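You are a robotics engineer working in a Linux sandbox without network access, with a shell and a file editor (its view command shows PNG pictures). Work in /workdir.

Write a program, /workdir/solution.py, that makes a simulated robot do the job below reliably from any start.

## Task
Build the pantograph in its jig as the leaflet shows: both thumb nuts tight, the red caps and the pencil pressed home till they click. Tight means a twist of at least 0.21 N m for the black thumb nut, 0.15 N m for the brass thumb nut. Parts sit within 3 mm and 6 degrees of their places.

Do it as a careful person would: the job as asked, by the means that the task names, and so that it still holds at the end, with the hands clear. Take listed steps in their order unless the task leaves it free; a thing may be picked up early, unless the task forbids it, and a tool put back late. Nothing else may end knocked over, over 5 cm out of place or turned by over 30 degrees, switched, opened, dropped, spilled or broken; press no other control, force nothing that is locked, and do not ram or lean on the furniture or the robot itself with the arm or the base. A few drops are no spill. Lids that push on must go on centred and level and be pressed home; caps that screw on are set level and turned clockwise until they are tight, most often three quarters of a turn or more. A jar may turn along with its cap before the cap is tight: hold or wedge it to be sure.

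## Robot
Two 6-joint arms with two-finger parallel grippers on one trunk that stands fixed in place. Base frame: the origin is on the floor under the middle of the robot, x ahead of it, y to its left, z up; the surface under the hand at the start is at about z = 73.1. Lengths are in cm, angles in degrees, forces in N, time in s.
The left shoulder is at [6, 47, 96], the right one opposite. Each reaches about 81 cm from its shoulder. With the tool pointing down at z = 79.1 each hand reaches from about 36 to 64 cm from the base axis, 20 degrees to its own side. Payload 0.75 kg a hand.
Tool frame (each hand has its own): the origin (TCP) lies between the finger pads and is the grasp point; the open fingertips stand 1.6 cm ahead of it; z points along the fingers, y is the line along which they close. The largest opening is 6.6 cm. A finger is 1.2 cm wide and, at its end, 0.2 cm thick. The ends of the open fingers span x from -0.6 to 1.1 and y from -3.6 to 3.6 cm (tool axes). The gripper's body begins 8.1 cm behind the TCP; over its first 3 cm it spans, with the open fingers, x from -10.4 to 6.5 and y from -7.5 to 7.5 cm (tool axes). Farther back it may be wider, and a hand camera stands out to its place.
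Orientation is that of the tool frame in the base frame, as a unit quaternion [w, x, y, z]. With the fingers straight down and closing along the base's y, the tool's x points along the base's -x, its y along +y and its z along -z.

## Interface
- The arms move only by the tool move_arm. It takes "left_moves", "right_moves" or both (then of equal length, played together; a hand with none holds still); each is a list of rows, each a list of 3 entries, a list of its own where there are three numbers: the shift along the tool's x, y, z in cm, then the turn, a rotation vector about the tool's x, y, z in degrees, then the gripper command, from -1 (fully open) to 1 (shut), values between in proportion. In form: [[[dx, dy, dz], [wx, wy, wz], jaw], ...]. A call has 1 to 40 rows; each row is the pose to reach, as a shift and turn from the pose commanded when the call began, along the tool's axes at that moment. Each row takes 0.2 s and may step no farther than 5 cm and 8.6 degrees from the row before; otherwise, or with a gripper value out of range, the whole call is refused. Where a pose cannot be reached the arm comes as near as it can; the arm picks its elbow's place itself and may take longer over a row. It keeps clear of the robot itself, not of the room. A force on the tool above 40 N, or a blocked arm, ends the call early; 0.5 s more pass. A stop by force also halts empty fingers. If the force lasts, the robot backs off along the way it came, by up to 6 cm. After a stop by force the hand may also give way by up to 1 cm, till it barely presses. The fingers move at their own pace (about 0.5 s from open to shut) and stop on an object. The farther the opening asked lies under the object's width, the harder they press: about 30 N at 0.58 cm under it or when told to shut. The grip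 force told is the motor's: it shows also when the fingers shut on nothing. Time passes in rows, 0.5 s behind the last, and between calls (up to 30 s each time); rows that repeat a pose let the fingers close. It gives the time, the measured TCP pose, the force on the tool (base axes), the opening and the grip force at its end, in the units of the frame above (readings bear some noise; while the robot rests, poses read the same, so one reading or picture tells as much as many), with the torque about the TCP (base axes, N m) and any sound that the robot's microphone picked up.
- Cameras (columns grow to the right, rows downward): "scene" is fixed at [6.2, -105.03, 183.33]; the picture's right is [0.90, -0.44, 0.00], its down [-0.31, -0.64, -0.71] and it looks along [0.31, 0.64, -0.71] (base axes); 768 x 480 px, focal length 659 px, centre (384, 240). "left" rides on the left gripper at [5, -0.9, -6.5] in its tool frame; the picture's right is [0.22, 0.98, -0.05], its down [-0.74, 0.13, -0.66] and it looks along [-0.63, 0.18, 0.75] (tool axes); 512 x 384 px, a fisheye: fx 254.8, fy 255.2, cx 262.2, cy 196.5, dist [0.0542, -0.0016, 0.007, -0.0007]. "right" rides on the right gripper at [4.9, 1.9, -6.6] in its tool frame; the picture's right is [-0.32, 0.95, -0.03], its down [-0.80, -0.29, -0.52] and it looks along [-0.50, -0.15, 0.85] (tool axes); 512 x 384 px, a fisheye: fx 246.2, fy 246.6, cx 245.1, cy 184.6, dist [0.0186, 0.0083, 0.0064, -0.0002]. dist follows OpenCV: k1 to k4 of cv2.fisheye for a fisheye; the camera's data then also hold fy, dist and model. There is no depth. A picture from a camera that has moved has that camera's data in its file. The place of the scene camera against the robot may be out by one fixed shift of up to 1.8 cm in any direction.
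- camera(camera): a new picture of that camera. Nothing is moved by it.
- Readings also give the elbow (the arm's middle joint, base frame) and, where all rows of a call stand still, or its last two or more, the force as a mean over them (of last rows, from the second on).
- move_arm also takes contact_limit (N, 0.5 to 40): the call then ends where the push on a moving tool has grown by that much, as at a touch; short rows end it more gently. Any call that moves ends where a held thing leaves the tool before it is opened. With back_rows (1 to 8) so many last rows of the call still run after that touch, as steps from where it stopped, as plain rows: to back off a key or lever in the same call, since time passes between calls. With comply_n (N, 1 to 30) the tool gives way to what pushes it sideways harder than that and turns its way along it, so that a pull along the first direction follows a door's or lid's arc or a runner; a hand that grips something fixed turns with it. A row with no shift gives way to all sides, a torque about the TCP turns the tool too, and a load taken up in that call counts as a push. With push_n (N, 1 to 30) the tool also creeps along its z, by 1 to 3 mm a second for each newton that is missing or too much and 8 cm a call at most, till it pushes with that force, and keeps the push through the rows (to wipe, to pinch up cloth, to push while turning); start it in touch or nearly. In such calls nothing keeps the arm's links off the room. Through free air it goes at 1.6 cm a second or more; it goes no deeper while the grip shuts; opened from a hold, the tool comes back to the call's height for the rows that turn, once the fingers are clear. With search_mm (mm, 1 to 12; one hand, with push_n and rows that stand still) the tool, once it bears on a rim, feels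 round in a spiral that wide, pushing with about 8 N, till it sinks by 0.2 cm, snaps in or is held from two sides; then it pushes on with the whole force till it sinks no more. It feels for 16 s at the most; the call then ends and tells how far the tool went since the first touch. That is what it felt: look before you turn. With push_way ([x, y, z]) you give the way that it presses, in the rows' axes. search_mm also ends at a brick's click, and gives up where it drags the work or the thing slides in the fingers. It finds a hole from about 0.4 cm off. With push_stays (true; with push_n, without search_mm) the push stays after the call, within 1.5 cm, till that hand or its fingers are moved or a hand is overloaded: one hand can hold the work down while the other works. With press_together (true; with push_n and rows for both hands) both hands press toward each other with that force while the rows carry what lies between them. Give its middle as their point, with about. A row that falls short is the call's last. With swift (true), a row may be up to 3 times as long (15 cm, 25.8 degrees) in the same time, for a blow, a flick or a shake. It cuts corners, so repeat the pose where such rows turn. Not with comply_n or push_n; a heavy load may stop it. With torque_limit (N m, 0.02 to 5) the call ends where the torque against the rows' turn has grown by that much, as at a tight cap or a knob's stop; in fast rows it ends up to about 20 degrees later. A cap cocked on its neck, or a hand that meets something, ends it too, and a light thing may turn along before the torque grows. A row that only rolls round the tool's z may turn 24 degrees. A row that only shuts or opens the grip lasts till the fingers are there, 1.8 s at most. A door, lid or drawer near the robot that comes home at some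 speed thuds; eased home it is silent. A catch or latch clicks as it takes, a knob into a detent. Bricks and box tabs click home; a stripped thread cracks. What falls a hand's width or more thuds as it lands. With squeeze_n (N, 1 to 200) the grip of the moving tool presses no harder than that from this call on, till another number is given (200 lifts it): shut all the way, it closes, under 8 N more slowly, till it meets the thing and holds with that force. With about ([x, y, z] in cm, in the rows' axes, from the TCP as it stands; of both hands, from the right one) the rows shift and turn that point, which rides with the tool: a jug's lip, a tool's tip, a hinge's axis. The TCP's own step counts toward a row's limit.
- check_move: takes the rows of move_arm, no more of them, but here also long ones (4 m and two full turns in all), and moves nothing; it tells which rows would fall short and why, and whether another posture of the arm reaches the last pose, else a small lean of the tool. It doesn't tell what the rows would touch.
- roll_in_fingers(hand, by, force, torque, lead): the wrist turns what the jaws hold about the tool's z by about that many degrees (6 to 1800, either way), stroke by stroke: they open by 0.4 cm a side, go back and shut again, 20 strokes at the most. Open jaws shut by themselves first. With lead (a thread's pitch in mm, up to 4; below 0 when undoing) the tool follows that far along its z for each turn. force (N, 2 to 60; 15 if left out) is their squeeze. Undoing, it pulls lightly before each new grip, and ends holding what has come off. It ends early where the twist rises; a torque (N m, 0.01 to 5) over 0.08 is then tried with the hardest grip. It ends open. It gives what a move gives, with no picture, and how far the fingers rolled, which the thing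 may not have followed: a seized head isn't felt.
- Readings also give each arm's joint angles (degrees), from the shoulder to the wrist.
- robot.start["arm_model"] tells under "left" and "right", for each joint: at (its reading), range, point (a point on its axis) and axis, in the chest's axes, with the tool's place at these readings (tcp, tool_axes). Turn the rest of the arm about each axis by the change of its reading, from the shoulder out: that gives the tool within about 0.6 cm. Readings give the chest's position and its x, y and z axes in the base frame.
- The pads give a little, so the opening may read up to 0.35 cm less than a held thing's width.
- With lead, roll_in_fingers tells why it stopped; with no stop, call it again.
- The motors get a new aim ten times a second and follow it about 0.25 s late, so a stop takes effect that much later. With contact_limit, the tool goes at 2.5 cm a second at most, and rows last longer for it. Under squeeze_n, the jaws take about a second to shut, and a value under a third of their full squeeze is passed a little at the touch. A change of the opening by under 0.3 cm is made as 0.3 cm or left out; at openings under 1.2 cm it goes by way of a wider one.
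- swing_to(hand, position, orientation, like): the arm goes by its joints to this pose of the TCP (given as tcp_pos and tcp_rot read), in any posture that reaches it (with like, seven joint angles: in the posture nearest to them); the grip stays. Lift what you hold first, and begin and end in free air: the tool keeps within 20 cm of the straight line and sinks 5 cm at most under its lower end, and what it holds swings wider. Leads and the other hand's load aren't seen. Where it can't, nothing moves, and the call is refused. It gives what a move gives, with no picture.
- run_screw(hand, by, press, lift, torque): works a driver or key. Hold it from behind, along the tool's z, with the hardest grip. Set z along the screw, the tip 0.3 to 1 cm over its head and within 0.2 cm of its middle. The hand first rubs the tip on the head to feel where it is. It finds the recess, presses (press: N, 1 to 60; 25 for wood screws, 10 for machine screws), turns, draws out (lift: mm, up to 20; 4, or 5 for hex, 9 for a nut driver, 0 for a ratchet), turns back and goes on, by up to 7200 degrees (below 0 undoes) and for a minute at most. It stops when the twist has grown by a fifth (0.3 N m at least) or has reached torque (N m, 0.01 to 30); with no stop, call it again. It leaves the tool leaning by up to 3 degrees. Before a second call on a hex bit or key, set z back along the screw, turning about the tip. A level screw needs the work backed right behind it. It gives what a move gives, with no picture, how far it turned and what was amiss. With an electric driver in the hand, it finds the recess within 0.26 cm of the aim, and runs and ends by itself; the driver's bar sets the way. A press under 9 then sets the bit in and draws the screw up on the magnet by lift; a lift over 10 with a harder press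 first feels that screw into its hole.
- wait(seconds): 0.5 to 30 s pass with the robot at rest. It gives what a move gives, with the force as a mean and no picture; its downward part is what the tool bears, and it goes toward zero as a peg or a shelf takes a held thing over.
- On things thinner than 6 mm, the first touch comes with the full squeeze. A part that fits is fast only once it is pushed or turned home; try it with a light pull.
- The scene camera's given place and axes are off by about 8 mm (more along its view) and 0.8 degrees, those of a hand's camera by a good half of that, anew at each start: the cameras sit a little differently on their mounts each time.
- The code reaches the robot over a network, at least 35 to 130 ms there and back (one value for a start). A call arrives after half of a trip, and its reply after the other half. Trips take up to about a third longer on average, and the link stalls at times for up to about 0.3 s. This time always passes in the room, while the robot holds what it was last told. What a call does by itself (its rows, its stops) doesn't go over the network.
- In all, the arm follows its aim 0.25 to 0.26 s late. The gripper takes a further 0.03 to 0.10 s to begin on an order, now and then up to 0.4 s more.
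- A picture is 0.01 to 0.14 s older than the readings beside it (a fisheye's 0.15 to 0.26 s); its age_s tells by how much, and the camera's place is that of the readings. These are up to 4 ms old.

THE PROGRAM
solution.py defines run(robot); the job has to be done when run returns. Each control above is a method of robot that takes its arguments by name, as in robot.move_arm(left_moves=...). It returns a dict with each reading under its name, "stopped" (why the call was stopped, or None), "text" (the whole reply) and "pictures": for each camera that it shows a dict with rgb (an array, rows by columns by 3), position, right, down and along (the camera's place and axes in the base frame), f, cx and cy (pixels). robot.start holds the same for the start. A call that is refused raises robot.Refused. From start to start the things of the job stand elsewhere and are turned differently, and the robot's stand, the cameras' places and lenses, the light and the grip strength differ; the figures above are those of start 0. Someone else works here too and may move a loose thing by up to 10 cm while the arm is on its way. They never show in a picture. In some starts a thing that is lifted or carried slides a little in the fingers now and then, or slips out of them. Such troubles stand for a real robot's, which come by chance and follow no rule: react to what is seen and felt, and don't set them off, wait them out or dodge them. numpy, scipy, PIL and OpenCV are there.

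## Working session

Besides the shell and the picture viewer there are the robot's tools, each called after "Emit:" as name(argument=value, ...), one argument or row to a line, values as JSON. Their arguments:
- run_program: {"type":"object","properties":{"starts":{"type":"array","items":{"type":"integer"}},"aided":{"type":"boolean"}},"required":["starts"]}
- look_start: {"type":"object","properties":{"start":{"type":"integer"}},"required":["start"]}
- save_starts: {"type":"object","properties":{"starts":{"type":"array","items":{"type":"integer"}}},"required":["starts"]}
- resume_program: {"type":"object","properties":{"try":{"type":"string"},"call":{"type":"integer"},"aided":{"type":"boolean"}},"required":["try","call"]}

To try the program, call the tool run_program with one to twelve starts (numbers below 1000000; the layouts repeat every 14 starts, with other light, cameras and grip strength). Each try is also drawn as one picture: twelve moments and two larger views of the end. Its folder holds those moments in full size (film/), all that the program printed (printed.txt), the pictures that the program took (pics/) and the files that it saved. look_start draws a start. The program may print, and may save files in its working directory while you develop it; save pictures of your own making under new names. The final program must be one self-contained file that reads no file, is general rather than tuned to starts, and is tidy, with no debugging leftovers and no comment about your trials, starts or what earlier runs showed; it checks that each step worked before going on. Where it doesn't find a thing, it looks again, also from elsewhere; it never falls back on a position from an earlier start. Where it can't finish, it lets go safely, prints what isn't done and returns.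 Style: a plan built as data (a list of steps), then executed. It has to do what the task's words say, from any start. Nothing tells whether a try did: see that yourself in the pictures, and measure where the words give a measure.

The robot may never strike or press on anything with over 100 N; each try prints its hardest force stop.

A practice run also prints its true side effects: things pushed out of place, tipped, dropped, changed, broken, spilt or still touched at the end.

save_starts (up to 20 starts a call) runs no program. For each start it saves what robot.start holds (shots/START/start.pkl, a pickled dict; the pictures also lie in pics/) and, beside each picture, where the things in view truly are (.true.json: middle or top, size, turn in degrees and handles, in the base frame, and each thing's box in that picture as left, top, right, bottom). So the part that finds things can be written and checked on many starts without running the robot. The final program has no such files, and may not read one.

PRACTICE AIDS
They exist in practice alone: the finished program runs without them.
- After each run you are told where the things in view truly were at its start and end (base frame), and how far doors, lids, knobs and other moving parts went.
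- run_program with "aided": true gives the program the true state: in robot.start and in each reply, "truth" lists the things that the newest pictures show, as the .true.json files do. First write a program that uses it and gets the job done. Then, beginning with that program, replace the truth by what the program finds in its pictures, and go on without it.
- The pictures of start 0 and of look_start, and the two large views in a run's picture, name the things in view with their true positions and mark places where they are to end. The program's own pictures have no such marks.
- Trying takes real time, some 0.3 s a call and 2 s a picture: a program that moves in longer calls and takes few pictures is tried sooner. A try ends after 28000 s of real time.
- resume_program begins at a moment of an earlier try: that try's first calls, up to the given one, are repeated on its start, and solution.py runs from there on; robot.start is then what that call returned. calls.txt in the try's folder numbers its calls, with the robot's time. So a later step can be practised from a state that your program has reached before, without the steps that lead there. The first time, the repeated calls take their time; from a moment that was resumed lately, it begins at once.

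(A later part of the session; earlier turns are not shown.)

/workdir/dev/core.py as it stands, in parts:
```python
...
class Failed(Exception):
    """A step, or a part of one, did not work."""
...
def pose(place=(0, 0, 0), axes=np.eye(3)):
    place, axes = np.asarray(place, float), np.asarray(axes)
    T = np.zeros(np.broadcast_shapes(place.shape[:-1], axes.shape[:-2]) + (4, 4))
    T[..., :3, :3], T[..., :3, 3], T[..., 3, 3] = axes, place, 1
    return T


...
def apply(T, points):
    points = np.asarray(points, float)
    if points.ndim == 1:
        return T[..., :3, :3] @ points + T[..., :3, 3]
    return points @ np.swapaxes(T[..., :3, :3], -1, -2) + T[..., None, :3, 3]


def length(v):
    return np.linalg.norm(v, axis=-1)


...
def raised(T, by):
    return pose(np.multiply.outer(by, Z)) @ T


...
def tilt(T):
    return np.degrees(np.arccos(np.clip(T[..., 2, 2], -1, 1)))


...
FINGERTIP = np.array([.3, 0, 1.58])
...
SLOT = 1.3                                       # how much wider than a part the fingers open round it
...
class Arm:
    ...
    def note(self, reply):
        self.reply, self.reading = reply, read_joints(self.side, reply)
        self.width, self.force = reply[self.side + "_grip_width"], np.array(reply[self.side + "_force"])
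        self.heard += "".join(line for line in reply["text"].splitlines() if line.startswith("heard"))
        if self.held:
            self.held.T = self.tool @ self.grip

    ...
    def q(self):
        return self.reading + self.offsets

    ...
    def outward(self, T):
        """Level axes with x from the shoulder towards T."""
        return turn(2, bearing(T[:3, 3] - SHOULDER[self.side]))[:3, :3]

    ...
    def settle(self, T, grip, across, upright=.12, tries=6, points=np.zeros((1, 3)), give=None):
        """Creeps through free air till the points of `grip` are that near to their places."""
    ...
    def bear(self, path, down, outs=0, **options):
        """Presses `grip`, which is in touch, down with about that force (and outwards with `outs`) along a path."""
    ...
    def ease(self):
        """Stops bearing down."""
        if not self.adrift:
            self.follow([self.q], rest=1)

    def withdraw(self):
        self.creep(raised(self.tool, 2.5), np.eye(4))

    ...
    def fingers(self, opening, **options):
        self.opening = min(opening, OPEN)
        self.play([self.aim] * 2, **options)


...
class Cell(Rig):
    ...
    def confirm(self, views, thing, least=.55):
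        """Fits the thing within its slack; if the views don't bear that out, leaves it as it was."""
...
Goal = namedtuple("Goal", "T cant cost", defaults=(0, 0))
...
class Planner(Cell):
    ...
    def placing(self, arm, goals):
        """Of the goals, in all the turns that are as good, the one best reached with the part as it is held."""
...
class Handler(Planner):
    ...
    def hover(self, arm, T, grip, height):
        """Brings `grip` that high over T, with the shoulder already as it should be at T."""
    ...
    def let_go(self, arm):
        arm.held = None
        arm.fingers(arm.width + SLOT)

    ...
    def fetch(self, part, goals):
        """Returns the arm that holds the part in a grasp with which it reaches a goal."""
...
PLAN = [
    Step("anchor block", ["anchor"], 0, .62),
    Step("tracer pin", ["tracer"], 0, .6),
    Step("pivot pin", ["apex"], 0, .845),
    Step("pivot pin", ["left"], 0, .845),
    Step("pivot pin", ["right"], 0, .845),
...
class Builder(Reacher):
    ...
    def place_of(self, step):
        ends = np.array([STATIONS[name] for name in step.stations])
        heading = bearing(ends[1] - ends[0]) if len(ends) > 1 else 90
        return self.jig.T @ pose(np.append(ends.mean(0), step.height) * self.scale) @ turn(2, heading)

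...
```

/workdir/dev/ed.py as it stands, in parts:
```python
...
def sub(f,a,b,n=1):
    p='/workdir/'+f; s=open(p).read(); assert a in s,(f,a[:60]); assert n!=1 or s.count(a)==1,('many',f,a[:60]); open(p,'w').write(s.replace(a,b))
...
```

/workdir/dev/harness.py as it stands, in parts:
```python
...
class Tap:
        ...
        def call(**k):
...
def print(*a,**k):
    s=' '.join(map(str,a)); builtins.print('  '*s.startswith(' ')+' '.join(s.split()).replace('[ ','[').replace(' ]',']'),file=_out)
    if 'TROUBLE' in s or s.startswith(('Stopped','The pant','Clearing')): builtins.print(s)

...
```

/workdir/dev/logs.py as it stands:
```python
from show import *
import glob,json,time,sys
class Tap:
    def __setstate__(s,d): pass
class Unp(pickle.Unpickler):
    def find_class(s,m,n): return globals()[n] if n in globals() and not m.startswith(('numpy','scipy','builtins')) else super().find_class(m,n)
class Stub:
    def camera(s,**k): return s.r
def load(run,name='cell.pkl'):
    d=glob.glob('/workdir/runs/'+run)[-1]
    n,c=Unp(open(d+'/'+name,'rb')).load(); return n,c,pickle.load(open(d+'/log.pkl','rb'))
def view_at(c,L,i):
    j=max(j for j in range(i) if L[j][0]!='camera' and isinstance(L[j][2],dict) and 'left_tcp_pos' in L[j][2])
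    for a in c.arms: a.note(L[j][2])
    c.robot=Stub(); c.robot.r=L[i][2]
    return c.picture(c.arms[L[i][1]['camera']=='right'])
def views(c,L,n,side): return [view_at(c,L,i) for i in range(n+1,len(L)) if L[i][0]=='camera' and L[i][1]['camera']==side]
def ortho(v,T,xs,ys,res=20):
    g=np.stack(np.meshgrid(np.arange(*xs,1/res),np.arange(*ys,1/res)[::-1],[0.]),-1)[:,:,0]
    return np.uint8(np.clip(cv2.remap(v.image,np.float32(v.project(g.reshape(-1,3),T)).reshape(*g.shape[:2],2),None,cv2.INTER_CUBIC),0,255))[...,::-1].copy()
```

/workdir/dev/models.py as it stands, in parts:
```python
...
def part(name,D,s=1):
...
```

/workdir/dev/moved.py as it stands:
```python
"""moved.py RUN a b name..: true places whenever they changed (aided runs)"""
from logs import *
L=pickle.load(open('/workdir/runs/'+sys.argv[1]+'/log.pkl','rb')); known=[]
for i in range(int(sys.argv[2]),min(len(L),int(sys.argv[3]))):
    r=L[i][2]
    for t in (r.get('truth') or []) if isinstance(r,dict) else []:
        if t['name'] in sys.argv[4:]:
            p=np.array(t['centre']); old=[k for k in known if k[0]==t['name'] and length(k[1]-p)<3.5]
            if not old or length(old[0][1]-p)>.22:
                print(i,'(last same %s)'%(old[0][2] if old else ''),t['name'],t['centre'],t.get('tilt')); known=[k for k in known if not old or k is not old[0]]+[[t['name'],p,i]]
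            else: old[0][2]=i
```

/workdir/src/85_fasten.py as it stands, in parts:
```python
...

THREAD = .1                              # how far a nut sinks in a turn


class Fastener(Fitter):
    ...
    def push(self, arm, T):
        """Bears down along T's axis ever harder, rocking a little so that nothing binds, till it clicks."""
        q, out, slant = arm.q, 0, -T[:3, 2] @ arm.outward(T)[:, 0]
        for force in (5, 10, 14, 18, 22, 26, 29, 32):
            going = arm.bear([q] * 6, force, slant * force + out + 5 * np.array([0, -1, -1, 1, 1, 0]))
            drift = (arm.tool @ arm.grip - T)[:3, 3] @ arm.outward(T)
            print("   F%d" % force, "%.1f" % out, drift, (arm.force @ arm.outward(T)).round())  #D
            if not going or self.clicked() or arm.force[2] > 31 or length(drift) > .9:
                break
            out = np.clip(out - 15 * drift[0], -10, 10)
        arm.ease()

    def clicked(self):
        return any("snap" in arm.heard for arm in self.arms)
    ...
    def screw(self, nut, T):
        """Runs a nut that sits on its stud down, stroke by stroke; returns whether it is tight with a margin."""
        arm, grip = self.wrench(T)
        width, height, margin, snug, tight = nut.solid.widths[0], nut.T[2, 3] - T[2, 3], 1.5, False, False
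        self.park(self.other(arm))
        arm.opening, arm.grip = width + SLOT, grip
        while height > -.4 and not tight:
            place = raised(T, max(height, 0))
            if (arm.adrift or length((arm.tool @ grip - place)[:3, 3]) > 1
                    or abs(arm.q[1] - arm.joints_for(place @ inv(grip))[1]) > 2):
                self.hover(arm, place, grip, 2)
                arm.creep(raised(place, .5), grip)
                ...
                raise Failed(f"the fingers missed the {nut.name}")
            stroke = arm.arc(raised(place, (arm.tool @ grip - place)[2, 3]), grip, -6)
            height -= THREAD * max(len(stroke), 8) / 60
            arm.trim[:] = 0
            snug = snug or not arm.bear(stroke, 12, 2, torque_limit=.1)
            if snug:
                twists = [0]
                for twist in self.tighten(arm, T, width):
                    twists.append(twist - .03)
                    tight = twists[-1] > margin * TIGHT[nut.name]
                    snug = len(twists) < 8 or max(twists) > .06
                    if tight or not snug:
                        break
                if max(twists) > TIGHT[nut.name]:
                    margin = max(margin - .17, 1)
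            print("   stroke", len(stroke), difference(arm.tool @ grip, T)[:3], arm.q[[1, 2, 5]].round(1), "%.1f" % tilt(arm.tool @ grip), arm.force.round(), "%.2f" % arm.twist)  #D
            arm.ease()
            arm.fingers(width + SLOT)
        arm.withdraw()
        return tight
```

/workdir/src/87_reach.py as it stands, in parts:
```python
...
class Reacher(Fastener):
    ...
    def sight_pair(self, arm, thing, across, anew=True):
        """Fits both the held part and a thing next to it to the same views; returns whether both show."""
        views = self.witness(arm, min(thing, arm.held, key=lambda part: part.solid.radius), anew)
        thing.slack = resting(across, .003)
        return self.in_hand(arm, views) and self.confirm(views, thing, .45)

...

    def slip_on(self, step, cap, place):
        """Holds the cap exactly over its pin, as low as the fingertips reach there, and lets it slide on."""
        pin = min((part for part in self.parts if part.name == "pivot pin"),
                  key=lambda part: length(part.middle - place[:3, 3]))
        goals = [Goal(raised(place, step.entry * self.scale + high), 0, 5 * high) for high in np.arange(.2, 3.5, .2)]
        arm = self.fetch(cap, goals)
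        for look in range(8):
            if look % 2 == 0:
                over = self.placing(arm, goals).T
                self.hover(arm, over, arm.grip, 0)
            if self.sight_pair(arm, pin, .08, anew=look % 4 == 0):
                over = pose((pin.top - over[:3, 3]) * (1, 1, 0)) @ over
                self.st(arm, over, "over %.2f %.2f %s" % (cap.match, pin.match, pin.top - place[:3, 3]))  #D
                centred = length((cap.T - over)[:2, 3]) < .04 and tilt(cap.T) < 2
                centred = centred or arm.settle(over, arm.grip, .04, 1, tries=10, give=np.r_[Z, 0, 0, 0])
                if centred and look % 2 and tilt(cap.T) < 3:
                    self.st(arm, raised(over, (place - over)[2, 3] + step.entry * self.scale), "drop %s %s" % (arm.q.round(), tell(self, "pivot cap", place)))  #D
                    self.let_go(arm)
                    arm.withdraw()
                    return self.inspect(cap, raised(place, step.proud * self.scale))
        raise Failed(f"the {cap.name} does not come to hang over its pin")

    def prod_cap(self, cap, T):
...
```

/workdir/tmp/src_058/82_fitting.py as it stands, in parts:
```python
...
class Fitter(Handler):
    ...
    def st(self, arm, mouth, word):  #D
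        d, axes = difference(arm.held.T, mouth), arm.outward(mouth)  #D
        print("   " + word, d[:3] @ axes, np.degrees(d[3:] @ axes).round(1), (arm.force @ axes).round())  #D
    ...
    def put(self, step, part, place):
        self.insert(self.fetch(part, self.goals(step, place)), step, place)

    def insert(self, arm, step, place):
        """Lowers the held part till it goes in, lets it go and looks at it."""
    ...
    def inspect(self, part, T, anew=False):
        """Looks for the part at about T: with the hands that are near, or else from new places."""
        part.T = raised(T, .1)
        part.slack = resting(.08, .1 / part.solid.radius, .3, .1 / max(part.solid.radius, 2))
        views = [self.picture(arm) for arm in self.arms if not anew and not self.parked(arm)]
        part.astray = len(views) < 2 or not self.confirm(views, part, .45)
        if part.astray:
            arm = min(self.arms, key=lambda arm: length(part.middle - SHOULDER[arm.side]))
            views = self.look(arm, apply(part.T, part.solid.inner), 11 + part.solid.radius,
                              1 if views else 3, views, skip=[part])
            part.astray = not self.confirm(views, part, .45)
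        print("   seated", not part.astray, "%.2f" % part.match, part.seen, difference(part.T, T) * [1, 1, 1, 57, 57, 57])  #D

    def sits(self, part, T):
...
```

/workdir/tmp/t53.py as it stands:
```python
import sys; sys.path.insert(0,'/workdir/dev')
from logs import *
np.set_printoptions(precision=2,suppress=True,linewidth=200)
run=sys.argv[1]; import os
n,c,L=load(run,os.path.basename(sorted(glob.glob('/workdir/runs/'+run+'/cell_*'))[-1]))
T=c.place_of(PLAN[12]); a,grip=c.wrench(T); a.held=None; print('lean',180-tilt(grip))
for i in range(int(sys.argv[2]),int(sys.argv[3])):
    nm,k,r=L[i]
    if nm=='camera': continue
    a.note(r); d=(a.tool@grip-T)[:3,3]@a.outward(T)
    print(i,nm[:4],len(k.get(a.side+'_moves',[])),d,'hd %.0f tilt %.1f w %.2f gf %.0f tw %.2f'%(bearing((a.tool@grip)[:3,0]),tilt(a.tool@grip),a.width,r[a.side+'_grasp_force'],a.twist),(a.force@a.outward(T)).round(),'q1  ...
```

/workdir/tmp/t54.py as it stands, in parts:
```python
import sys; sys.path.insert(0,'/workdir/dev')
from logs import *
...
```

```bash
cd /workdir && cat > tmp/e.py <<'E'
import sys,re; sys.path.insert(0,'/workdir/dev')
from ed import *
f='src/85_fasten.py'
sub(f,'''THREAD = .1                              # how far a nut sinks in a turn
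''','''THREAD = .1                              # how far a nut sinks in a turn
DRAG = .06                               # the torque that it takes to turn a loose one
''')
sub(f,'twist - .03','twist - DRAG')
sub(f,'max(twists) > .06','max(twists) > .09')
sub(f,'1.5, False, False','1.4, False, False')
sub(f,'margin - .17','margin - .15')
sub(f,'''            arm.ease()
            arm.fingers(width + SLOT)
''','''            arm.opening = width + SLOT
            arm.bear([arm.q] * 3, 3)
''')
sub('src/82_fitting.py','''            part.astray = not self.confirm(views, part, .45)
''','''            part.astray = not self.confirm(views, part, .45)
        part.astray |= (T - part.T)[2, 3] > 1.05
''')
put('src/87_reach.py','''
    def slip_on(self, step, cap, place):
        """Holds the cap exactly over its pin, as low as the fingertips reach there, and lets it slide on."""
        pin = min((part for part in self.parts if part.name == "pivot pin"),
                  key=lambda part: length(part.middle - place[:3, 3]))
        goals = [Goal(raised(place, step.entry * self.scale + high), 0, 2.5 * high**2)
                 for high in np.arange(.2, 3.5, .2)]
        arm = self.fetch(cap, goals)
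        for look in range(12):
            if look % 4 == 0:
                over = self.placing(arm, goals).T
                self.hover(arm, raised(over, -.6), arm.grip, .6)
            if self.sight_pair(arm, pin, .08, anew=look % 4 == 0):
                over = pose((pin.top - over[:3, 3]) * (1, 1, 0)) @ over
                self.st(arm, raised(over, (place - over)[2, 3] + step.entry * self.scale), "over %.2f %.2f %s %s" % (cap.match, pin.match, pin.top - place[:3, 3], arm.q.round()))  #D
                if look % 4 and length((cap.T - over)[:2, 3]) < .05 and tilt(cap.T) < 2.5:
                    self.let_go(arm)
                    arm.withdraw()
                    return self.inspect(cap, raised(place, step.proud * self.scale))
                arm.settle(over, arm.grip, .035, 2, tries=10, give=np.r_[Z, 0, 0, 0])
        raise Failed(f"the {cap.name} does not come to hang over its pin")
''')
E
python3 tmp/e.py; cat > tmp/t55.py <<'E'
import sys; sys.path.insert(0,'/workdir/dev')
from logs import *
import re,os
np.set_printoptions(precision=2,suppress=True,linewidth=200)
for run in ['060_start2']+['061_start%d'%s for s in (2,5,16,19,30,33)]:
    n,c,L=load(run,os.path.basename(sorted(glob.glob('/workdir/runs/'+run+'/cell_*'))[-1])); T=c.place_of(PLAN[9])
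    for a in c.arms:
        a.held=None; prev=None
        for i,(nm,k,r) in enumerate(L):
            if nm!='move_arm' or a.side+'_moves' not in k: continue
            a.note(r); tip=apply(a.tool,FINGERTIP)
            if prev and 1.3<prev[0]<1.6 and a.width>2.3 and length(tip-T[:3,3])<6: print(run,i,a.side,(tip-prev[1])@a.outward(T),(a.q-prev[2]),'%.2f s'%(r['clock']-prev[3]))
            prev=a.width,tip,a.q,r['clock']
E
dev/mk.sh dev/x9.py; python3 tmp/t55.py
```

```text
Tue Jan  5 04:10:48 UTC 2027
060_start2 130 left [-0.01  0.08 -0.01] [ 0.01 -0.01  0.04 -1.19 -0.    1.12] 1.10 s
061_start2 491 left [ 0.12 -0.04  0.31] [-0.02 -0.03 -0.25  0.52 -0.19 -0.67] 1.20 s
061_start5 390 right [0.01 0.02 0.01] [ 0.03  0.    0.02 -0.41 -0.08  0.58] 4.90 s
061_start16 445 left [0.01 0.13 0.06] [-0.   -0.08  0.12  2.24 -0.17 -2.46] 1.60 s
061_start19 437 right [0.   0.02 0.01] [ 0.02 -0.01  0.   -0.4   0.    0.4 ] 1.60 s
061_start30 477 left [-0.04 -0.05 -0.11] [-0.01  0.02 -0.03 -0.74  0.35  0.66] 1.20 s
061_start33 393 right [-0.03  0.03 -0.04] [-0.01 -0.02  0.08  0.36  0.01 -0.45] 1.30 s
```

```bash
cd /workdir
cat dev/sum.py
```

```text
import sys,glob,re
for d in sorted(glob.glob('/workdir/runs/%s*'%sys.argv[1]),key=lambda d:int(d.split('start')[1])):
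    t=open(d+'/trace.txt').read(); out=[]
    for k,b in enumerate(re.split(r'\n(?=\d+ )',t)):
        m=re.match(r'(\d+) (\w+) ?(\w*)',b)
        if not m: continue
        F=re.findall(r'  F(\d+) ',b); s='%s:%s%s'%(m[1],m[2][:2],m[3][:1])
        for w,l,n in (('picked','g',1),('  grip','L',1),('settled','p',1),('TROUBLE','T!',0),('seated False','S!',0),('in_hand failed','H!',0),('passed its limit','F!',0),('  stroke','s',0),('thud','thud',0),('pop','pop',0),('left the tool','slip',0)):
            if b.count(w)>n: s+=' %s%d'%(l,b.count(w))
        out.append(s+(' F'+F[-1] if F else ''))
    print(d[14:],'(%d)'%(int(d.split('start')[1])%14),'|'.join(out))
```

Emit:
run_program(
  starts=[56,57,59,60,62,63,64,65,66,67,68,69],
  aided=true,
)

```text
start 56: the program ran to its end; ended at 1812 s after 803 calls; force stops 0; side effects: none; picture: runs/062_start56/film.png
truly, at the start (base frame, cm): anchor block middle [55.3, -42.8, 75.3], turned 87.0 degrees; tracer pin middle [47.1, -54.4, 75.6], turned -104.0 degrees; pivot pin middle [37.7, -37.4, 75.6], turned 173.0 degrees; pivot pin middle [39.0, -45.3, 75.6], turned -62.0 degrees; pivot pin middle [35.4, -49.3, 75.6], turned -35.0 degrees; anchor bar middle [60.8, 34.8, 74.9], turned -32.0 degrees; pencil bar middle [59.5, 30.5, 75.7], turned 147.0 degrees; short bar middle [51.1, 27.9, 74.9], turned 152.0 degrees; short bar middle [49.9, 23.8, 74.9], turned 147.0 degrees; black thumb nut middle [53.8, -49.4, 74.6], turned 120.0 degrees; brass thumb nut middle [47.5, -46.0, 74.6], turned 23.0 degrees; pivot cap middle [45.5, -39.5, 74.5], turned -75.0 degrees; pivot cap middle [43.8, -47.6, 74.5], turned -125.0 degrees; pivot cap middle [41.0, -54.3, 74.5], turned -140.0 degrees; green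 pencil middle [53.9, -56.1, 78.8], turned 166.0 degrees; parts board middle [46.6, -47.7, 75.8], turned -104.0 degrees
truly, at the end (base frame, cm): anchor block middle [44.5, 7.1, 75.6], turned -88.0 degrees; tracer pin middle [45.4, -11.5, 75.9], turned -91.0 degrees; pivot pin middle [56.9, -20.2, 76.0], turned -2.0 degrees; anchor bar middle [56.0, -1.6, 75.9], turned -37.0 degrees; pencil bar middle [56.8, -20.2, 77.3], turned -137.0 degrees; short bar middle [50.7, -6.5, 76.5], turned 43.0 degrees; short bar middle [51.1, -15.8, 75.9], turned -37.0 degrees; black thumb nut middle [44.5, 7.1, 77.0], turned 150.0 degrees; brass thumb nut middle [45.4, -11.5, 77.7], turned -143.0 degrees; pivot cap middle [67.4, -10.3, 77.6], turned 115.0 degrees; pivot cap middle [56.0, -1.6, 77.6], turned 98.0 degrees; pivot cap middle [56.9, -20.2, 77.6], turned -99.0 degrees; green pencil middle [46.2, -30.1, 78.7], turned -157.0 degrees; parts board middle [46.5, -47.6, 75.8], turned -104.0 degrees
The pantograph is built.

start 57: the program ran to its end; ended at 1966 s after 918 calls; force stops 0; side effects: none; picture: runs/062_start57/film.png
truly, at the start (base frame, cm): anchor block middle [46.1, -28.7, 74.2], turned 151.0 degrees; tracer pin middle [48.4, -41.8, 74.5], turned 29.0 degrees; pivot pin middle [34.2, -36.0, 74.6], turned 84.0 degrees; pivot pin middle [35.1, -41.1, 74.6], turned 103.0 degrees; pivot pin middle [37.5, -46.1, 74.6], turned -9.0 degrees; anchor bar middle [64.6, 43.0, 73.7], turned 163.0 degrees; pencil bar middle [63.4, 38.4, 74.5], turned 163.0 degrees; short bar middle [55.2, 36.4, 73.7], turned -10.0 degrees; short bar middle [53.9, 31.3, 73.7], turned 159.0 degrees; black thumb nut middle [50.0, -35.9, 73.5], turned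 -115.0 degrees; brass thumb nut middle [45.3, -38.4, 73.5], turned -116.0 degrees; pivot cap middle [35.2, -32.9, 73.4], turned 64.0 degrees; pivot cap middle [40.7, -40.7, 73.4], turned 116.0 degrees; pivot cap middle [44.3, -45.0, 73.4], turned -172.0 degrees; green pencil middle [54.3, -38.2, 77.6], turned -149.0 degrees; parts board middle [43.3, -37.4, 74.7], turned -59.0 degrees
truly, at the end (base frame, cm): anchor block middle [46.5, 16.6, 74.5], turned -93.0 degrees; tracer pin middle [45.8, -1.9, 74.8], turned 86.0 degrees; pivot pin middle [56.5, -11.5, 74.9], turned 29.0 degrees; anchor bar middle [57.2, 6.9, 74.8], turned -42.0 degrees; pencil bar middle [56.4, -11.4, 76.2], turned -142.0 degrees; short bar middle [51.5, 2.5, 75.4], turned -142.0 degrees; short bar middle [51.2, -6.7, 74.8], turned 138.0 degrees; black thumb nut middle [46.5, 16.6, 75.9], turned -91.0 degrees; brass thumb nut middle [45.8, -1.9, 76.5], turned -115.0 degrees; pivot cap middle [67.8, -2.6, 76.5], turned -178.0 degrees; pivot cap middle [57.2, 6.9, 76.5], turned 45.0 degrees; pivot cap middle [56.5, -11.5, 76.5], turned -153.0 degrees; green pencil middle [45.1, -20.2, 77.6], turned -115.0 degrees; parts board middle [43.2, -37.4, 74.7], turned -59.0 degrees
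The pantograph is built.

start 59: the program ran to its end; ended at 2489 s after 1007 calls; force stops 0; side effects: none; picture: runs/062_start59/film.png
truly, at the start (base frame, cm): anchor block middle [53.5, -21.3, 74.4], turned 110.0 degrees; tracer pin middle [61.3, -33.5, 74.7], turned 145.0 degrees; pivot pin middle [43.3, -35.2, 74.7], turned 137.0 degrees; pivot pin middle [51.7, -37.6, 74.7], turned -95.0 degrees; pivot pin middle [55.9, -39.9, 74.7], turned -127.0 degrees; anchor bar middle [61.6, 46.6, 74.1], turned 6.0 degrees; pencil bar middle [62.1, 40.4, 74.8], turned 180.0 degrees; short bar middle [56.0, 36.5, 74.1], turned 4.0 degrees; short bar middle [57.2, 31.2, 74.1], turned -176.0 degrees; black thumb nut middle [59.7, -25.9, 73.7], turned 78.0 degrees; brass thumb nut middle [57.8, -31.6, 73.7], turned -150.0 degrees; pivot cap middle [49.8, -32.0, 73.6], turned -59.0 degrees; pivot cap middle [52.5, -33.9, 73.6], turned -84.0 degrees; pivot cap middle [56.6, -37.3, 73.6], turned -84.0 degrees; green pencil middle [65.1, -28.3, 77.6], turned -125.0 degrees; parts board middle [55.3, -31.7, 74.8], turned -35.0 degrees
truly, at the end (base frame, cm): anchor block middle [44.5, 21.2, 75.2], turned 95.0 degrees; pivot pin middle [66.5, 5.8, 75.0], turned -32.0 degrees; pivot pin middle [57.2, -3.6, 75.0], turned -54.0 degrees; anchor bar middle [55.6, 13.5, 75.2], turned -35.0 degrees; pencil bar middle [55.5, -2.4, 75.9], turned -130.0 degrees; short bar middle [50.8, 8.6, 75.7], turned -134.0 degrees; short bar middle [51.7, 0.2, 74.9], turned 146.0 degrees; black thumb nut middle [44.5, 21.1, 76.5], turned 43.0 degrees; brass thumb nut middle [46.1, 3.9, 76.6], turned 73.0 degrees; pivot cap middle [56.8, 11.2, 74.0], turned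 -100.0 degrees; pivot cap middle [55.5, 13.4, 76.8], turned 9.0 degrees; pivot cap middle [44.1, -8.9, 74.0], turned 98.0 degrees; green pencil middle [46.0, -11.9, 75.2], turned 28.0 degrees; parts board middle [55.3, -31.6, 74.8], turned -35.0 degrees; parts board middle [63.4, 39.9, 73.1], turned -82.0 degrees
   TROUBLE ['apex'] the red cap is not where it was
   TROUBLE ['pencil'] the pencil does not sit as it should
   TROUBLE ['pencil'] the pencil does not sit as it should
   TROUBLE ['pencil'] the fingers missed the pencil
   TROUBLE ['pencil'] the pencil does not sit as it should
   TROUBLE ['pencil'] the pencil is nowhere to be seen
   TROUBLE ['pencil'] the pencil is nowhere to be seen
   TROUBLE ['pencil'] the pencil is nowhere to be seen
   TROUBLE ['pencil'] the pencil is nowhere to be seen
Stopped: the pencil is nowhere to be seen

start 60: the simulator could not run this start; take another

start 62: the program ran to its end; ended at 1465 s after 601 calls; force stops 0; side effects: pg cap0 is still touched; picture: runs/062_start62/film.png
truly, at the start (base frame, cm): anchor block middle [61.2, -28.2, 74.5], turned 138.0 degrees; tracer pin middle [60.4, -40.0, 74.8], turned -66.0 degrees; pivot pin middle [43.7, -32.0, 74.8], turned 98.0 degrees; pivot pin middle [46.3, -38.6, 74.8], turned -134.0 degrees; pivot pin middle [49.0, -41.3, 74.8], turned 143.0 degrees; anchor bar middle [52.8, 40.9, 74.0], turned 165.0 degrees; pencil bar middle [51.9, 35.6, 74.8], turned 166.0 degrees; short bar middle [44.6, 32.2, 74.0], turned 179.0 degrees; short bar middle [43.1, 27.1, 74.0], turned 176.0 degrees; black thumb nut middle [65.5, -33.5, 73.8], turned 69.0 degrees; brass thumb nut middle [58.6, -33.6, 73.8], turned -96.0 degrees; pivot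 cap middle [49.0, -29.7, 73.7], turned 141.0 degrees; pivot cap middle [50.2, -36.4, 73.7], turned -127.0 degrees; pivot cap middle [55.1, -43.4, 73.7], turned 97.0 degrees; green pencil middle [66.7, -37.5, 77.9], turned -159.0 degrees; parts board middle [56.1, -34.9, 75.0], turned -69.0 degrees
truly, at the end (base frame, cm): anchor block middle [46.2, 14.7, 74.8], turned 88.0 degrees; tracer pin middle [45.4, -3.6, 75.1], turned -3.0 degrees; pivot pin middle [67.2, -4.4, 75.1], turned -152.0 degrees; pivot pin middle [56.7, 5.1, 75.1], turned -10.0 degrees; pivot pin middle [56.0, -13.2, 75.1], turned 178.0 degrees; anchor bar middle [56.7, 5.2, 75.1], turned -42.0 degrees; pencil bar middle [56.0, -13.1, 76.4], turned -142.0 degrees; short bar middle [51.1, 0.8, 75.7], turned 38.0 degrees; short bar middle [50.7, -8.4, 75.1], turned -43.0 degrees; black thumb nut middle [65.5, -33.5, 73.8], turned 69.0 degrees; brass thumb nut middle [58.6, -33.6, 73.8], turned -96.0 degrees; pivot cap middle [32.6, -47.8, 103.9], turned 28.0 degrees; pivot cap middle [50.2, -36.4, 73.7], turned -127.0 degrees; pivot cap middle [55.1, -43.4, 73.7], turned 97.0 degrees; green pencil middle [66.7, -37.5, 77.9], turned -158.0 degrees; parts board middle [51.9, 33.1, 73.0], turned -102.0 degrees
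   TROUBLE ['anchor'] the anchor block is not where it was
   TROUBLE ['anchor', 'apex'] the fingers missed the anchor bar
   TROUBLE ['apex'] the red cap does not sit as it should
   TROUBLE ['apex'] the red cap is nowhere to be seen
   TROUBLE ['apex'] the red cap is nowhere to be seen
   TROUBLE ['apex'] the red cap is nowhere to be seen
   TROUBLE ['apex'] the red cap is nowhere to be seen
   TROUBLE ['apex'] the red cap is nowhere to be seen
   TROUBLE ['apex'] the red cap is nowhere to be seen
   TROUBLE ['apex'] the red cap is nowhere to be seen
Stopped: the red cap is nowhere to be seen

start 63: the program ran to its end; ended at 1776 s after 717 calls; force stops 0; side effects: none; picture: runs/062_start63/film.png
truly, at the start (base frame, cm): anchor block middle [65.0, -32.8, 75.0], turned -22.0 degrees; tracer pin middle [62.5, -47.2, 75.2], turned -77.0 degrees; pivot pin middle [47.6, -38.6, 75.3], turned 178.0 degrees; pivot pin middle [51.6, -46.3, 75.3], turned 76.0 degrees; pivot pin middle [53.3, -50.6, 75.3], turned -142.0 degrees; anchor bar middle [40.1, 34.7, 74.4], turned 177.0 degrees; pencil bar middle [40.2, 30.9, 75.2], turned 177.0 degrees; short bar middle [32.4, 25.5, 74.4], turned 0.0 degrees; short bar middle [32.9, 20.6, 74.4], turned -8.0 degrees; black thumb nut middle [68.0, -41.7, 74.2], turned 131.0 degrees; brass thumb nut middle [60.2, -40.9, 74.2], turned -113.0 degrees; pivot cap middle [53.1, -37.3, 74.2], turned 94.0 degrees; pivot cap middle [53.2, -41.9, 74.2], turned 13.0 degrees; pivot cap middle [56.1, -48.9, 74.2], turned 153.0 degrees; green pencil middle [69.1, -45.7, 78.3], turned -167.0 degrees; parts board middle [59.1, -41.6, 75.4], turned -77.0 degrees
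truly, at the end (base frame, cm): anchor block middle [43.2, 9.7, 75.3], turned 93.0 degrees; tracer pin middle [44.2, -8.2, 75.6], turned 0.0 degrees; anchor bar middle [54.3, 1.3, 75.5], turned -37.0 degrees; pencil bar middle [55.2, -16.5, 76.9], turned -137.0 degrees; short bar middle [49.2, -3.4, 76.1], turned -136.0 degrees; short bar middle [49.7, -12.4, 75.5], turned 144.0 degrees; black thumb nut middle [43.2, 9.7, 76.6], turned 102.0 degrees; brass thumb nut middle [44.2, -8.2, 77.2], turned 54.0 degrees; pivot cap middle [65.4, -6.9, 77.2], turned 9.0 degrees; pivot cap middle [54.3, 1.3, 77.2], turned 128.0 degrees; pivot cap middle [55.3, -16.5, 77.2], turned -174.0 degrees; green pencil middle [45.1, -26.1, 78.2], turned -149.0 degrees; parts board middle [40.4, 27.7, 73.5], turned -94.0 degrees; parts board middle [59.2, -41.7, 75.4], turned -78.0 degrees
   TROUBLE ['apex'] the fingers missed the red cap
The pantograph is built.

start 64: the program ran to its end; ended at 2094 s after 978 calls; force stops 0; side effects: none; picture: runs/062_start64/film.png
truly, at the start (base frame, cm): anchor block middle [67.6, -36.5, 74.8], turned -82.0 degrees; tracer pin middle [60.6, -45.4, 75.0], turned -106.0 degrees; pivot pin middle [53.0, -33.8, 75.1], turned -115.0 degrees; pivot pin middle [50.9, -39.1, 75.1], turned 3.0 degrees; pivot pin middle [52.5, -41.8, 75.1], turned -105.0 degrees; anchor bar middle [51.4, 40.8, 74.4], turned -175.0 degrees; pencil bar middle [52.5, 36.1, 75.1], turned -171.0 degrees; short bar middle [46.5, 29.6, 74.4], turned -3.0 degrees; short bar middle [47.5, 24.7, 74.4], turned -174.0 degrees; black thumb nut middle [67.0, -43.2, 74.1], turned -151.0 degrees; brass thumb nut middle [60.5, -39.8, 74.1], turned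 -21.0 degrees; pivot cap middle [58.0, -34.5, 74.0], turned 38.0 degrees; pivot cap middle [57.0, -37.3, 74.0], turned 61.0 degrees; pivot cap middle [55.9, -45.6, 74.0], turned 136.0 degrees; green pencil middle [66.6, -47.1, 77.9], turned 164.0 degrees; parts board middle [60.3, -39.3, 75.2], turned -106.0 degrees
truly, at the end (base frame, cm): anchor block middle [46.5, 13.9, 75.1], turned -91.0 degrees; tracer pin middle [46.1, -2.9, 75.3], turned -91.0 degrees; anchor bar middle [56.2, 5.3, 75.3], turned -42.0 degrees; pencil bar middle [55.9, -11.5, 76.6], turned -142.0 degrees; short bar middle [51.1, 1.2, 75.9], turned -142.0 degrees; short bar middle [50.9, -7.2, 75.3], turned -41.0 degrees; black thumb nut middle [46.5, 13.9, 76.3], turned 67.0 degrees; brass thumb nut middle [46.1, -2.9, 76.9], turned -14.0 degrees; pivot cap middle [66.0, -3.4, 76.9], turned 160.0 degrees; pivot cap middle [56.2, 5.2, 76.9], turned -172.0 degrees; pivot cap middle [55.9, -11.5, 76.9], turned 157.0 degrees; green pencil middle [45.7, -19.6, 77.8], turned -172.0 degrees; parts board middle [53.4, 33.8, 73.4], turned -81.0 degrees; parts board middle [60.3, -39.3, 75.2], turned -106.0 degrees
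   TROUBLE ['apex', 'pencil'] the pencil bar slipped from the fingers
   TROUBLE ['apex', 'pencil'] the pencil bar slipped from the fingers
   TROUBLE ['apex'] the red cap does not sit as it should
The pantograph is built.

start 65: the program ran to its end; ended at 1960 s after 810 calls; force stops 0; side effects: none; picture: runs/062_start65/film.png
truly, at the start (base frame, cm): anchor block middle [46.3, -32.0, 74.1], turned 160.0 degrees; tracer pin middle [36.3, -39.4, 74.4], turned -125.0 degrees; pivot pin middle [35.4, -23.0, 74.4], turned 37.0 degrees; pivot pin middle [31.0, -30.4, 74.4], turned -125.0 degrees; pivot pin middle [27.6, -33.5, 74.4], turned -100.0 degrees; anchor bar middle [49.7, 36.3, 74.0], turned 164.0 degrees; pencil bar middle [49.8, 30.6, 74.6], turned 163.0 degrees; short bar middle [41.2, 28.6, 74.0], turned -10.0 degrees; short bar middle [41.2, 23.9, 74.0], turned 161.0 degrees; black thumb nut middle [42.4, -38.1, 73.5], turned -73.0 degrees; brass thumb nut middle [40.2, -32.9, 73.5], turned -109.0 degrees; pivot cap middle [38.5, -26.0, 73.4], turned 167.0 degrees; pivot cap middle [34.3, -31.9, 73.4], turned -137.0 degrees; pivot cap middle [30.9, -36.6, 73.4], turned -78.0 degrees; green pencil middle [41.2, -42.9, 77.1], turned 145.0 degrees; parts board middle [38.0, -33.8, 74.5], turned -125.0 degrees
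truly, at the end (base frame, cm): anchor block middle [44.2, 8.6, 74.4], turned 95.0 degrees; tracer pin middle [45.7, -7.4, 74.7], turned -84.0 degrees; anchor bar middle [54.5, 1.4, 74.6], turned -35.0 degrees; pencil bar middle [55.9, -14.5, 75.9], turned -135.0 degrees; short bar middle [50.0, -3.0, 75.2], turned -134.0 degrees; short bar middle [50.7, -11.0, 74.6], turned -35.0 degrees; black thumb nut middle [44.2, 8.6, 75.6], turned -22.0 degrees; brass thumb nut middle [45.7, -7.4, 76.2], turned -9.0 degrees; pivot cap middle [64.7, -5.7, 76.1], turned -81.0 degrees; pivot cap middle [54.4, 1.4, 76.1], turned -40.0 degrees; pivot cap middle [55.9, -14.4, 76.1], turned -62.0 degrees; green pencil middle [47.2, -23.3, 77.1], turned 152.0 degrees; parts board middle [37.9, -33.9, 74.5], turned -125.0 degrees; parts board middle [48.9, 29.4, 73.0], turned -103.0 degrees
   TROUBLE ['apex'] the red cap does not sit as it should
   TROUBLE ['apex'] the red cap does not sit as it should
   TROUBLE ['apex'] the red cap does not sit as it should
The pantograph is built.

start 66: the program ran to its end; ended at 1517 s after 652 calls; force stops 0; side effects: none; picture: runs/062_start66/film.png
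truly, at the start (base frame, cm): anchor block middle [72.1, -30.3, 74.6], turned -92.0 degrees; tracer pin middle [69.1, -42.7, 74.9], turned 103.0 degrees; pivot pin middle [53.7, -33.5, 75.0], turned 35.0 degrees; pivot pin middle [55.8, -37.6, 75.0], turned -71.0 degrees; pivot pin middle [58.5, -44.2, 75.0], turned -104.0 degrees; anchor bar middle [53.8, 41.6, 74.2], turned 18.0 degrees; pencil bar middle [55.0, 36.5, 75.0], turned -163.0 degrees; short bar middle [49.7, 29.5, 74.2], turned 13.0 degrees; short bar middle [51.3, 24.8, 74.2], turned 19.0 degrees; black thumb nut middle [74.9, -36.0, 73.9], turned -179.0 degrees; brass thumb nut middle [66.8, -36.0, 73.9], turned 70.0 degrees; pivot cap middle [60.2, -34.3, 73.8], turned 16.0 degrees; pivot cap middle [60.9, -39.7, 73.8], turned 72.0 degrees; pivot cap middle [64.4, -45.1, 73.8], turned -125.0 degrees; green pencil middle [75.7, -40.8, 78.1], turned -163.0 degrees
truly, at the end (base frame, cm): tracer pin middle [46.1, -6.2, 75.3], turned -178.0 degrees; pivot pin middle [58.0, -14.5, 75.3], turned -79.0 degrees; anchor bar middle [56.3, 3.9, 75.2], turned -35.0 degrees; pencil bar middle [57.9, -14.4, 76.6], turned -135.0 degrees; short bar middle [51.2, -1.1, 75.9], turned -135.0 degrees; short bar middle [52.0, -10.4, 75.2], turned -35.0 degrees; brass thumb nut middle [46.1, -6.2, 77.0], turned 42.0 degrees; pivot cap middle [68.1, -4.3, 77.0], turned 113.0 degrees; pivot cap middle [56.3, 3.9, 77.0], turned -177.0 degrees; pivot cap middle [58.0, -14.5, 77.0], turned -126.0 degrees; green pencil middle [47.7, -24.6, 78.0], turned -122.0 degrees; parts board middle [56.2, 34.3, 73.2], turned -73.0 degrees
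The pantograph is built.

start 67: the program ran to its end; ended at 1683 s after 731 calls; force stops 0; side effects: none; picture: runs/062_start67/film.png
truly, at the start (base frame, cm): anchor block middle [52.0, -32.8, 74.5], turned -82.0 degrees; tracer pin middle [49.0, -42.7, 74.8], turned 95.0 degrees; pivot pin middle [37.2, -33.4, 74.8], turned 135.0 degrees; pivot pin middle [39.7, -38.0, 74.8], turned -46.0 degrees; pivot pin middle [39.6, -43.3, 74.8], turned 36.0 degrees; anchor bar middle [71.9, 31.9, 74.3], turned 178.0 degrees; pencil bar middle [70.8, 28.1, 75.0], turned 178.0 degrees; short bar middle [65.7, 23.2, 74.3], turned -8.0 degrees; short bar middle [64.5, 18.9, 74.3], turned -15.0 degrees; black thumb nut middle [54.9, -38.8, 73.8], turned -80.0 degrees; brass thumb nut middle [48.3, -38.5, 73.8], turned 26.0 degrees; pivot cap middle [41.4, -33.6, 73.8], turned -92.0 degrees; pivot cap middle [43.3, -39.3, 73.8], turned 64.0 degrees; pivot cap middle [43.1, -44.1, 73.8], turned -60.0 degrees; green pencil middle [55.3, -42.1, 77.7], turned -175.0 degrees; parts board middle [46.5, -37.0, 75.0], turned -85.0 degrees
truly, at the end (base frame, cm): anchor block middle [47.7, 11.6, 74.8], turned -96.0 degrees; tracer pin middle [46.0, -5.2, 75.1], turned 171.0 degrees; anchor bar middle [56.8, 2.2, 75.1], turned -46.0 degrees; pencil bar middle [55.2, -14.6, 76.3], turned -145.0 degrees; short bar middle [51.4, -1.5, 75.6], turned -146.0 degrees; short bar middle [50.6, -9.9, 75.1], turned -46.0 degrees; black thumb nut middle [47.7, 11.6, 76.1], turned 11.0 degrees; brass thumb nut middle [46.0, -5.2, 76.7], turned 55.0 degrees; pivot cap middle [65.9, -7.2, 76.6], turned 9.0 degrees; pivot cap middle [56.8, 2.2, 76.6], turned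 11.0 degrees; pivot cap middle [55.2, -14.6, 76.6], turned -37.0 degrees; green pencil middle [44.4, -22.1, 77.6], turned -177.0 degrees; parts board middle [46.5, -37.1, 75.0], turned -85.0 degrees
The pantograph is built.

start 68: the simulator could not run this start; take another

start 69: the simulator could not run this start; take another
```

```bash
cd /workdir; ls -d runs/062*; df -h . | tail -1; python3 dev/sum.py 062 2>&1 | sed 's/[0-9]*://g' | cut -c1-330; sed -n "/red cap \['apex/,\$p" runs/062_start62/trace.txt | cut -c1-130 | head -16
```

```text
runs/062_start56
runs/062_start57
runs/062_start59
runs/062_start60
runs/062_start62
runs/062_start63
runs/062_start64
runs/062_start65
runs/062_start66
runs/062_start67
runs/062_start68
runs/062_start69
/dev/vda        252G   22G   60G  27% /
062_start56 (0) anb|trp|pip|pip|pip|anb|shb g2|shb g2 p2|peb g2|rec L3 p6 F5|rec F10|rec p3 F14|brt s8|blt s11|pe g2 F10|en
062_start57 (1) anb g2|trp|pip|pip|pip|anb g2|shb L2 p2|shb g2|peb g2|rec F10|rec F10|rec p2 F22|brt s30|blt s7|pe g2 F10|en
062_start59 (3) anb g2|trp|pip g2 L2 p2|pip g2|pip|anb|shb|shb|peb g2|rec g2 L2 T!1 F22|rec g2 F22|rec p2 F14|brt s8|blt g2 s7|pe g4 L6 p6 T!8 S!9 H!3 pop2
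062_start60 (4) anb|trp|pip|pip|pip|anb|shb g3 L8 p23 T!1|shb g2|peb g2|rec L2 H!1 F10|rec F14|rec g2 L7 p15 T!1 F14
062_start62 (6) anb g2 T!1|trp|pip|pip|pip|anb g2 T!1|shb|shb g2|peb g2|rec T!8 S!8 F32
062_start63 (7) anb|trp|pip|pip|pip|anb|shb|shb g2|peb g2|rec T!1 F18|rec F18|rec F18|brt s8|blt s8|pe g2 F14|en
062_start64 (8) anb g2|trp|pip|pip|pip|anb L2 p3|shb|shb g2|peb g4 T!2 thud2 slip2|rec p3 T!1 F10|rec p2 F14|rec L3 p9 F18|brt p2 s19|blt s7|pe g2 F14|en
062_start65 (9) anb|trp|pip|pip|pip|anb|shb g2|shb g2|peb g2|rec p4 T!3 F29|rec F18|rec F10|brt s10|blt s9|pe g2 F26|en
062_start66 (10) anb g2|trp L2|pip|pip|pip|anb|shb|shb g2|peb g2|rec F14|rec F14|rec F18|brt s6|blt s6|pe g2 F18|en
062_start67 (11) anb g2|trp|pip|pip|pip|anb g2|shb p2|shb g2|peb g2|rec F10|rec p2 F14|rec p4 F18|brt s7|blt s9|pe g2 F10|en
062_start68 (12) anb g2|trp|pip|pip|pip|anb|shb|shb g2|peb g2|rec F10|rec p3 F5|rec F10|brt s9
062_start69 (13) anb g2|trp|pip|pip|pip|anb p3|shb g2|shb g2|peb g2|rec F10|rec L4 p9 F18|rec p3 F18|brt p2 s4
349 red cap ['apex']
  picked right w 1.57/1.66 m 0.70 lean 54 [-0.15 0.04 0.97] [-0.16 0.05 1.05]
  grip [0.12 0.02 -0.11 -0.64 0.99 1.35] m 0.60 [35.2 69.1 37.1 -1.4 23.9 0.9] 0
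  settled [-0.09 -0.03 0.39] [0. 3.1 -0.] [14. -0. -3.]
  pecked [-0.05 -0.01 -0.05] [-0.2 1.4 0.2] [16. -0. -2.]
  pecked [-0.11 -0.07 -0.47] [-0.3 0.2 0.2] [13. -0. -2.]
  lower [-0.09 0.03 -0.09] [0.1 -2.8 0.4] [13. 0. -3.]
  seated True 0.64 83 [-0.04 0. 0. 0.48 -0.29 -1.61]
  touch right [35.2 66.7 51.8 -0.5 -0.6 0.4] [0.01 0.12 0.18]
  F5 0.0 [-0.05 0.01 0.13] [5. -0. 7.]
  F10 0.7 [-0.14 0.38 0.05] [-2. 1. 14.]
  F14 2.8 [-0.17 0.53 0.01] [1. 2. 15.]
  F18 5.3 [-0.32 0.66 -0.36] [4. 1. 18.]
  F22 10.0 [-0.32 0.64 -0.36] [-4. 1. 21.]
  F26 10.0 [-0.38 0.66 -0.39] [13. 0. 25.]
  F29 10.0 [-0.42 0.63 -0.42] [9. 2. 26.]
```

```bash
cd /workdir && sed -n "/ pencil \['pencil/,\$p" runs/062_start59/trace.txt | cut -c1-120 | head -48
```

```text
699 pencil ['pencil']
  picked right w 0.61/0.70 m 0.75 lean 30 [0.42 0.4 6.01] [0.32 0.28 5.94]
  grip [-0.13 0.03 0.11 0.4 -2.69 0.49] m 0.60 [40.1 31.2 87.4 1.1 38.6 -0.1] 0
  settled [-0.21 0.39 0.29] [0.9 4. -0.3] [-8. -0. -0.]
  pecked [0.11 0.46 0.04] [1. 2.7 -0.2] [6. 0. 5.]
  pecked [0.36 0.38 -0.13] [0.9 1.7 -0.4] [9. -1. 6.]
  settled [-0.05 -0.04 0.33] [0.1 3.6 -0.1] [2. 0. 1.]
  pecked [0.07 0.13 0.04] [0.3 2.8 0.1] [6. -1. 4.]
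  pecked [0.2 0.21 -0.37] [0.4 1.7 -0.1] [10. -0. 4.]
  lower [0.47 0.17 1.18] [0.4 0.2 0.] [7. 0. 6.]
  lower [0.24 0.19 0.7] [0.6 -0.9 -0.3] [8. -1. 4.]
  lower [0.31 0.17 0.33] [0.5 -2.4 -0.] [7. -1. 4.]
  lower [0.37 0.13 0.23] [0.3 -3.4 0.2] [8. -1. 4.]
  lower [0.14 0.21 0.02] [0.4 -3.8 0.2] [7. -1. 3.]
  seated False 0.11 261 [0. 0. 0.1 0. 0. 0.]
  TROUBLE ['pencil'] the pencil does not sit as it should
  seated False 0.12 190 [0. 0. 0.1 0. 0. 0.]
  picked right w 0.63/0.70 m 0.58 lean 59 [-0.7 0.01 7.87] [-0.5 -0.01 7.16]
  grip [-0.14 -0.51 -0.03 2.13 -1.09 3.15] m 0.59 [21.2 61.8 45. 57.7 99.7 69.6] 0
  settled [0.02 0.07 0.46] [1.4 3.9 0.2] [1. -1. 0.]
  pecked [0.08 0.04 0.31] [1.4 3.5 0.1] [6. -3. 1.]
  pecked [0.08 0.02 -0.18] [1.2 2.9 0.2] [7. -2. -1.]
  settled [-0.12 0.06 0.27] [1.4 4. 0.2] [-10. 4. -1.]
  pecked [-0.21 0.08 -0.26] [1.4 3.8 -0.] [10. -4. -0.]
  pecked [-0.14 0. -0.48] [1.2 3.4 0.] [6. -2. -1.]
  lower [0.07 -0.06 0.98] [0.9 2.3 0.3] [4. -0. 0.]
  lower [0.2 0.25 0.9] [1.6 1.7 -0.] [12. -4. 5.]
  lower [0.21 0.17 0.87] [1.6 1.3 -0.3] [14. -6. 5.]
  lower [0.27 0.19 0.83] [1.5 0.9 -0.4] [2. -2. 6.]
  seated False 0.24 240 [0. 0. 0.1 0. 0. 0.]
  TROUBLE ['pencil'] the pencil does not sit as it should
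  seated False 0.16 192 [0. 0. 0.1 0. 0. 0.]
  picked right w 1.12/1.26 m 0.64 lean 59 [-0.47 0.01 4.91] [-0.29 -0. 4.51]
  grip [-0.06 0.03 0.29 0.05 2.1 -0.17] m 0.62 [21.1 65.2 42.8 57. 98.8 68.9] 0
  settled [-0.09 0.17 0.36] [1.4 4.3 0.3] [-0. 0. -1.]
  pecked [-0.19 0.1 -0.21] [1.2 4.2 0.] [8. -3. -2.]
  pecked [-0.13 0.13 -0.7] [1. 3.5 -0.] [9. -3. -1.]
  lower [-0.01 0.02 0.58] [0.8 2.2 0.3] [12. -4. 0.]
  lower [0.1 0.26 0.48] [1.4 1.6 -0.1] [14. -5. 6.]
  lower [0.09 0.17 0.48] [1.4 1.3 -0.3] [11. -5. 4.]
  lower [0.06 0.15 0.47] [1.3 0.9 -0.4] [-4. -0. 6.]
  seated True 0.61 152 [-0.04 0.11 -0.1 1.23 -1.23 0.07]
  [836] move_arm: None ['heard: snap']
  [842] move_arm: None ['heard: pop']
  TROUBLE ['pencil'] the fingers missed the pencil
  seated True 0.56 199 [0.33 -0.33 -0.17 2.08 0.6 -0.1]
  picked right w 0.61/0.70 m 0.71 lean 10 [0.04 -0.25 5.89] [0.08 -0.13 5.84]
  [857] move_arm: None ['heard: pop']
```

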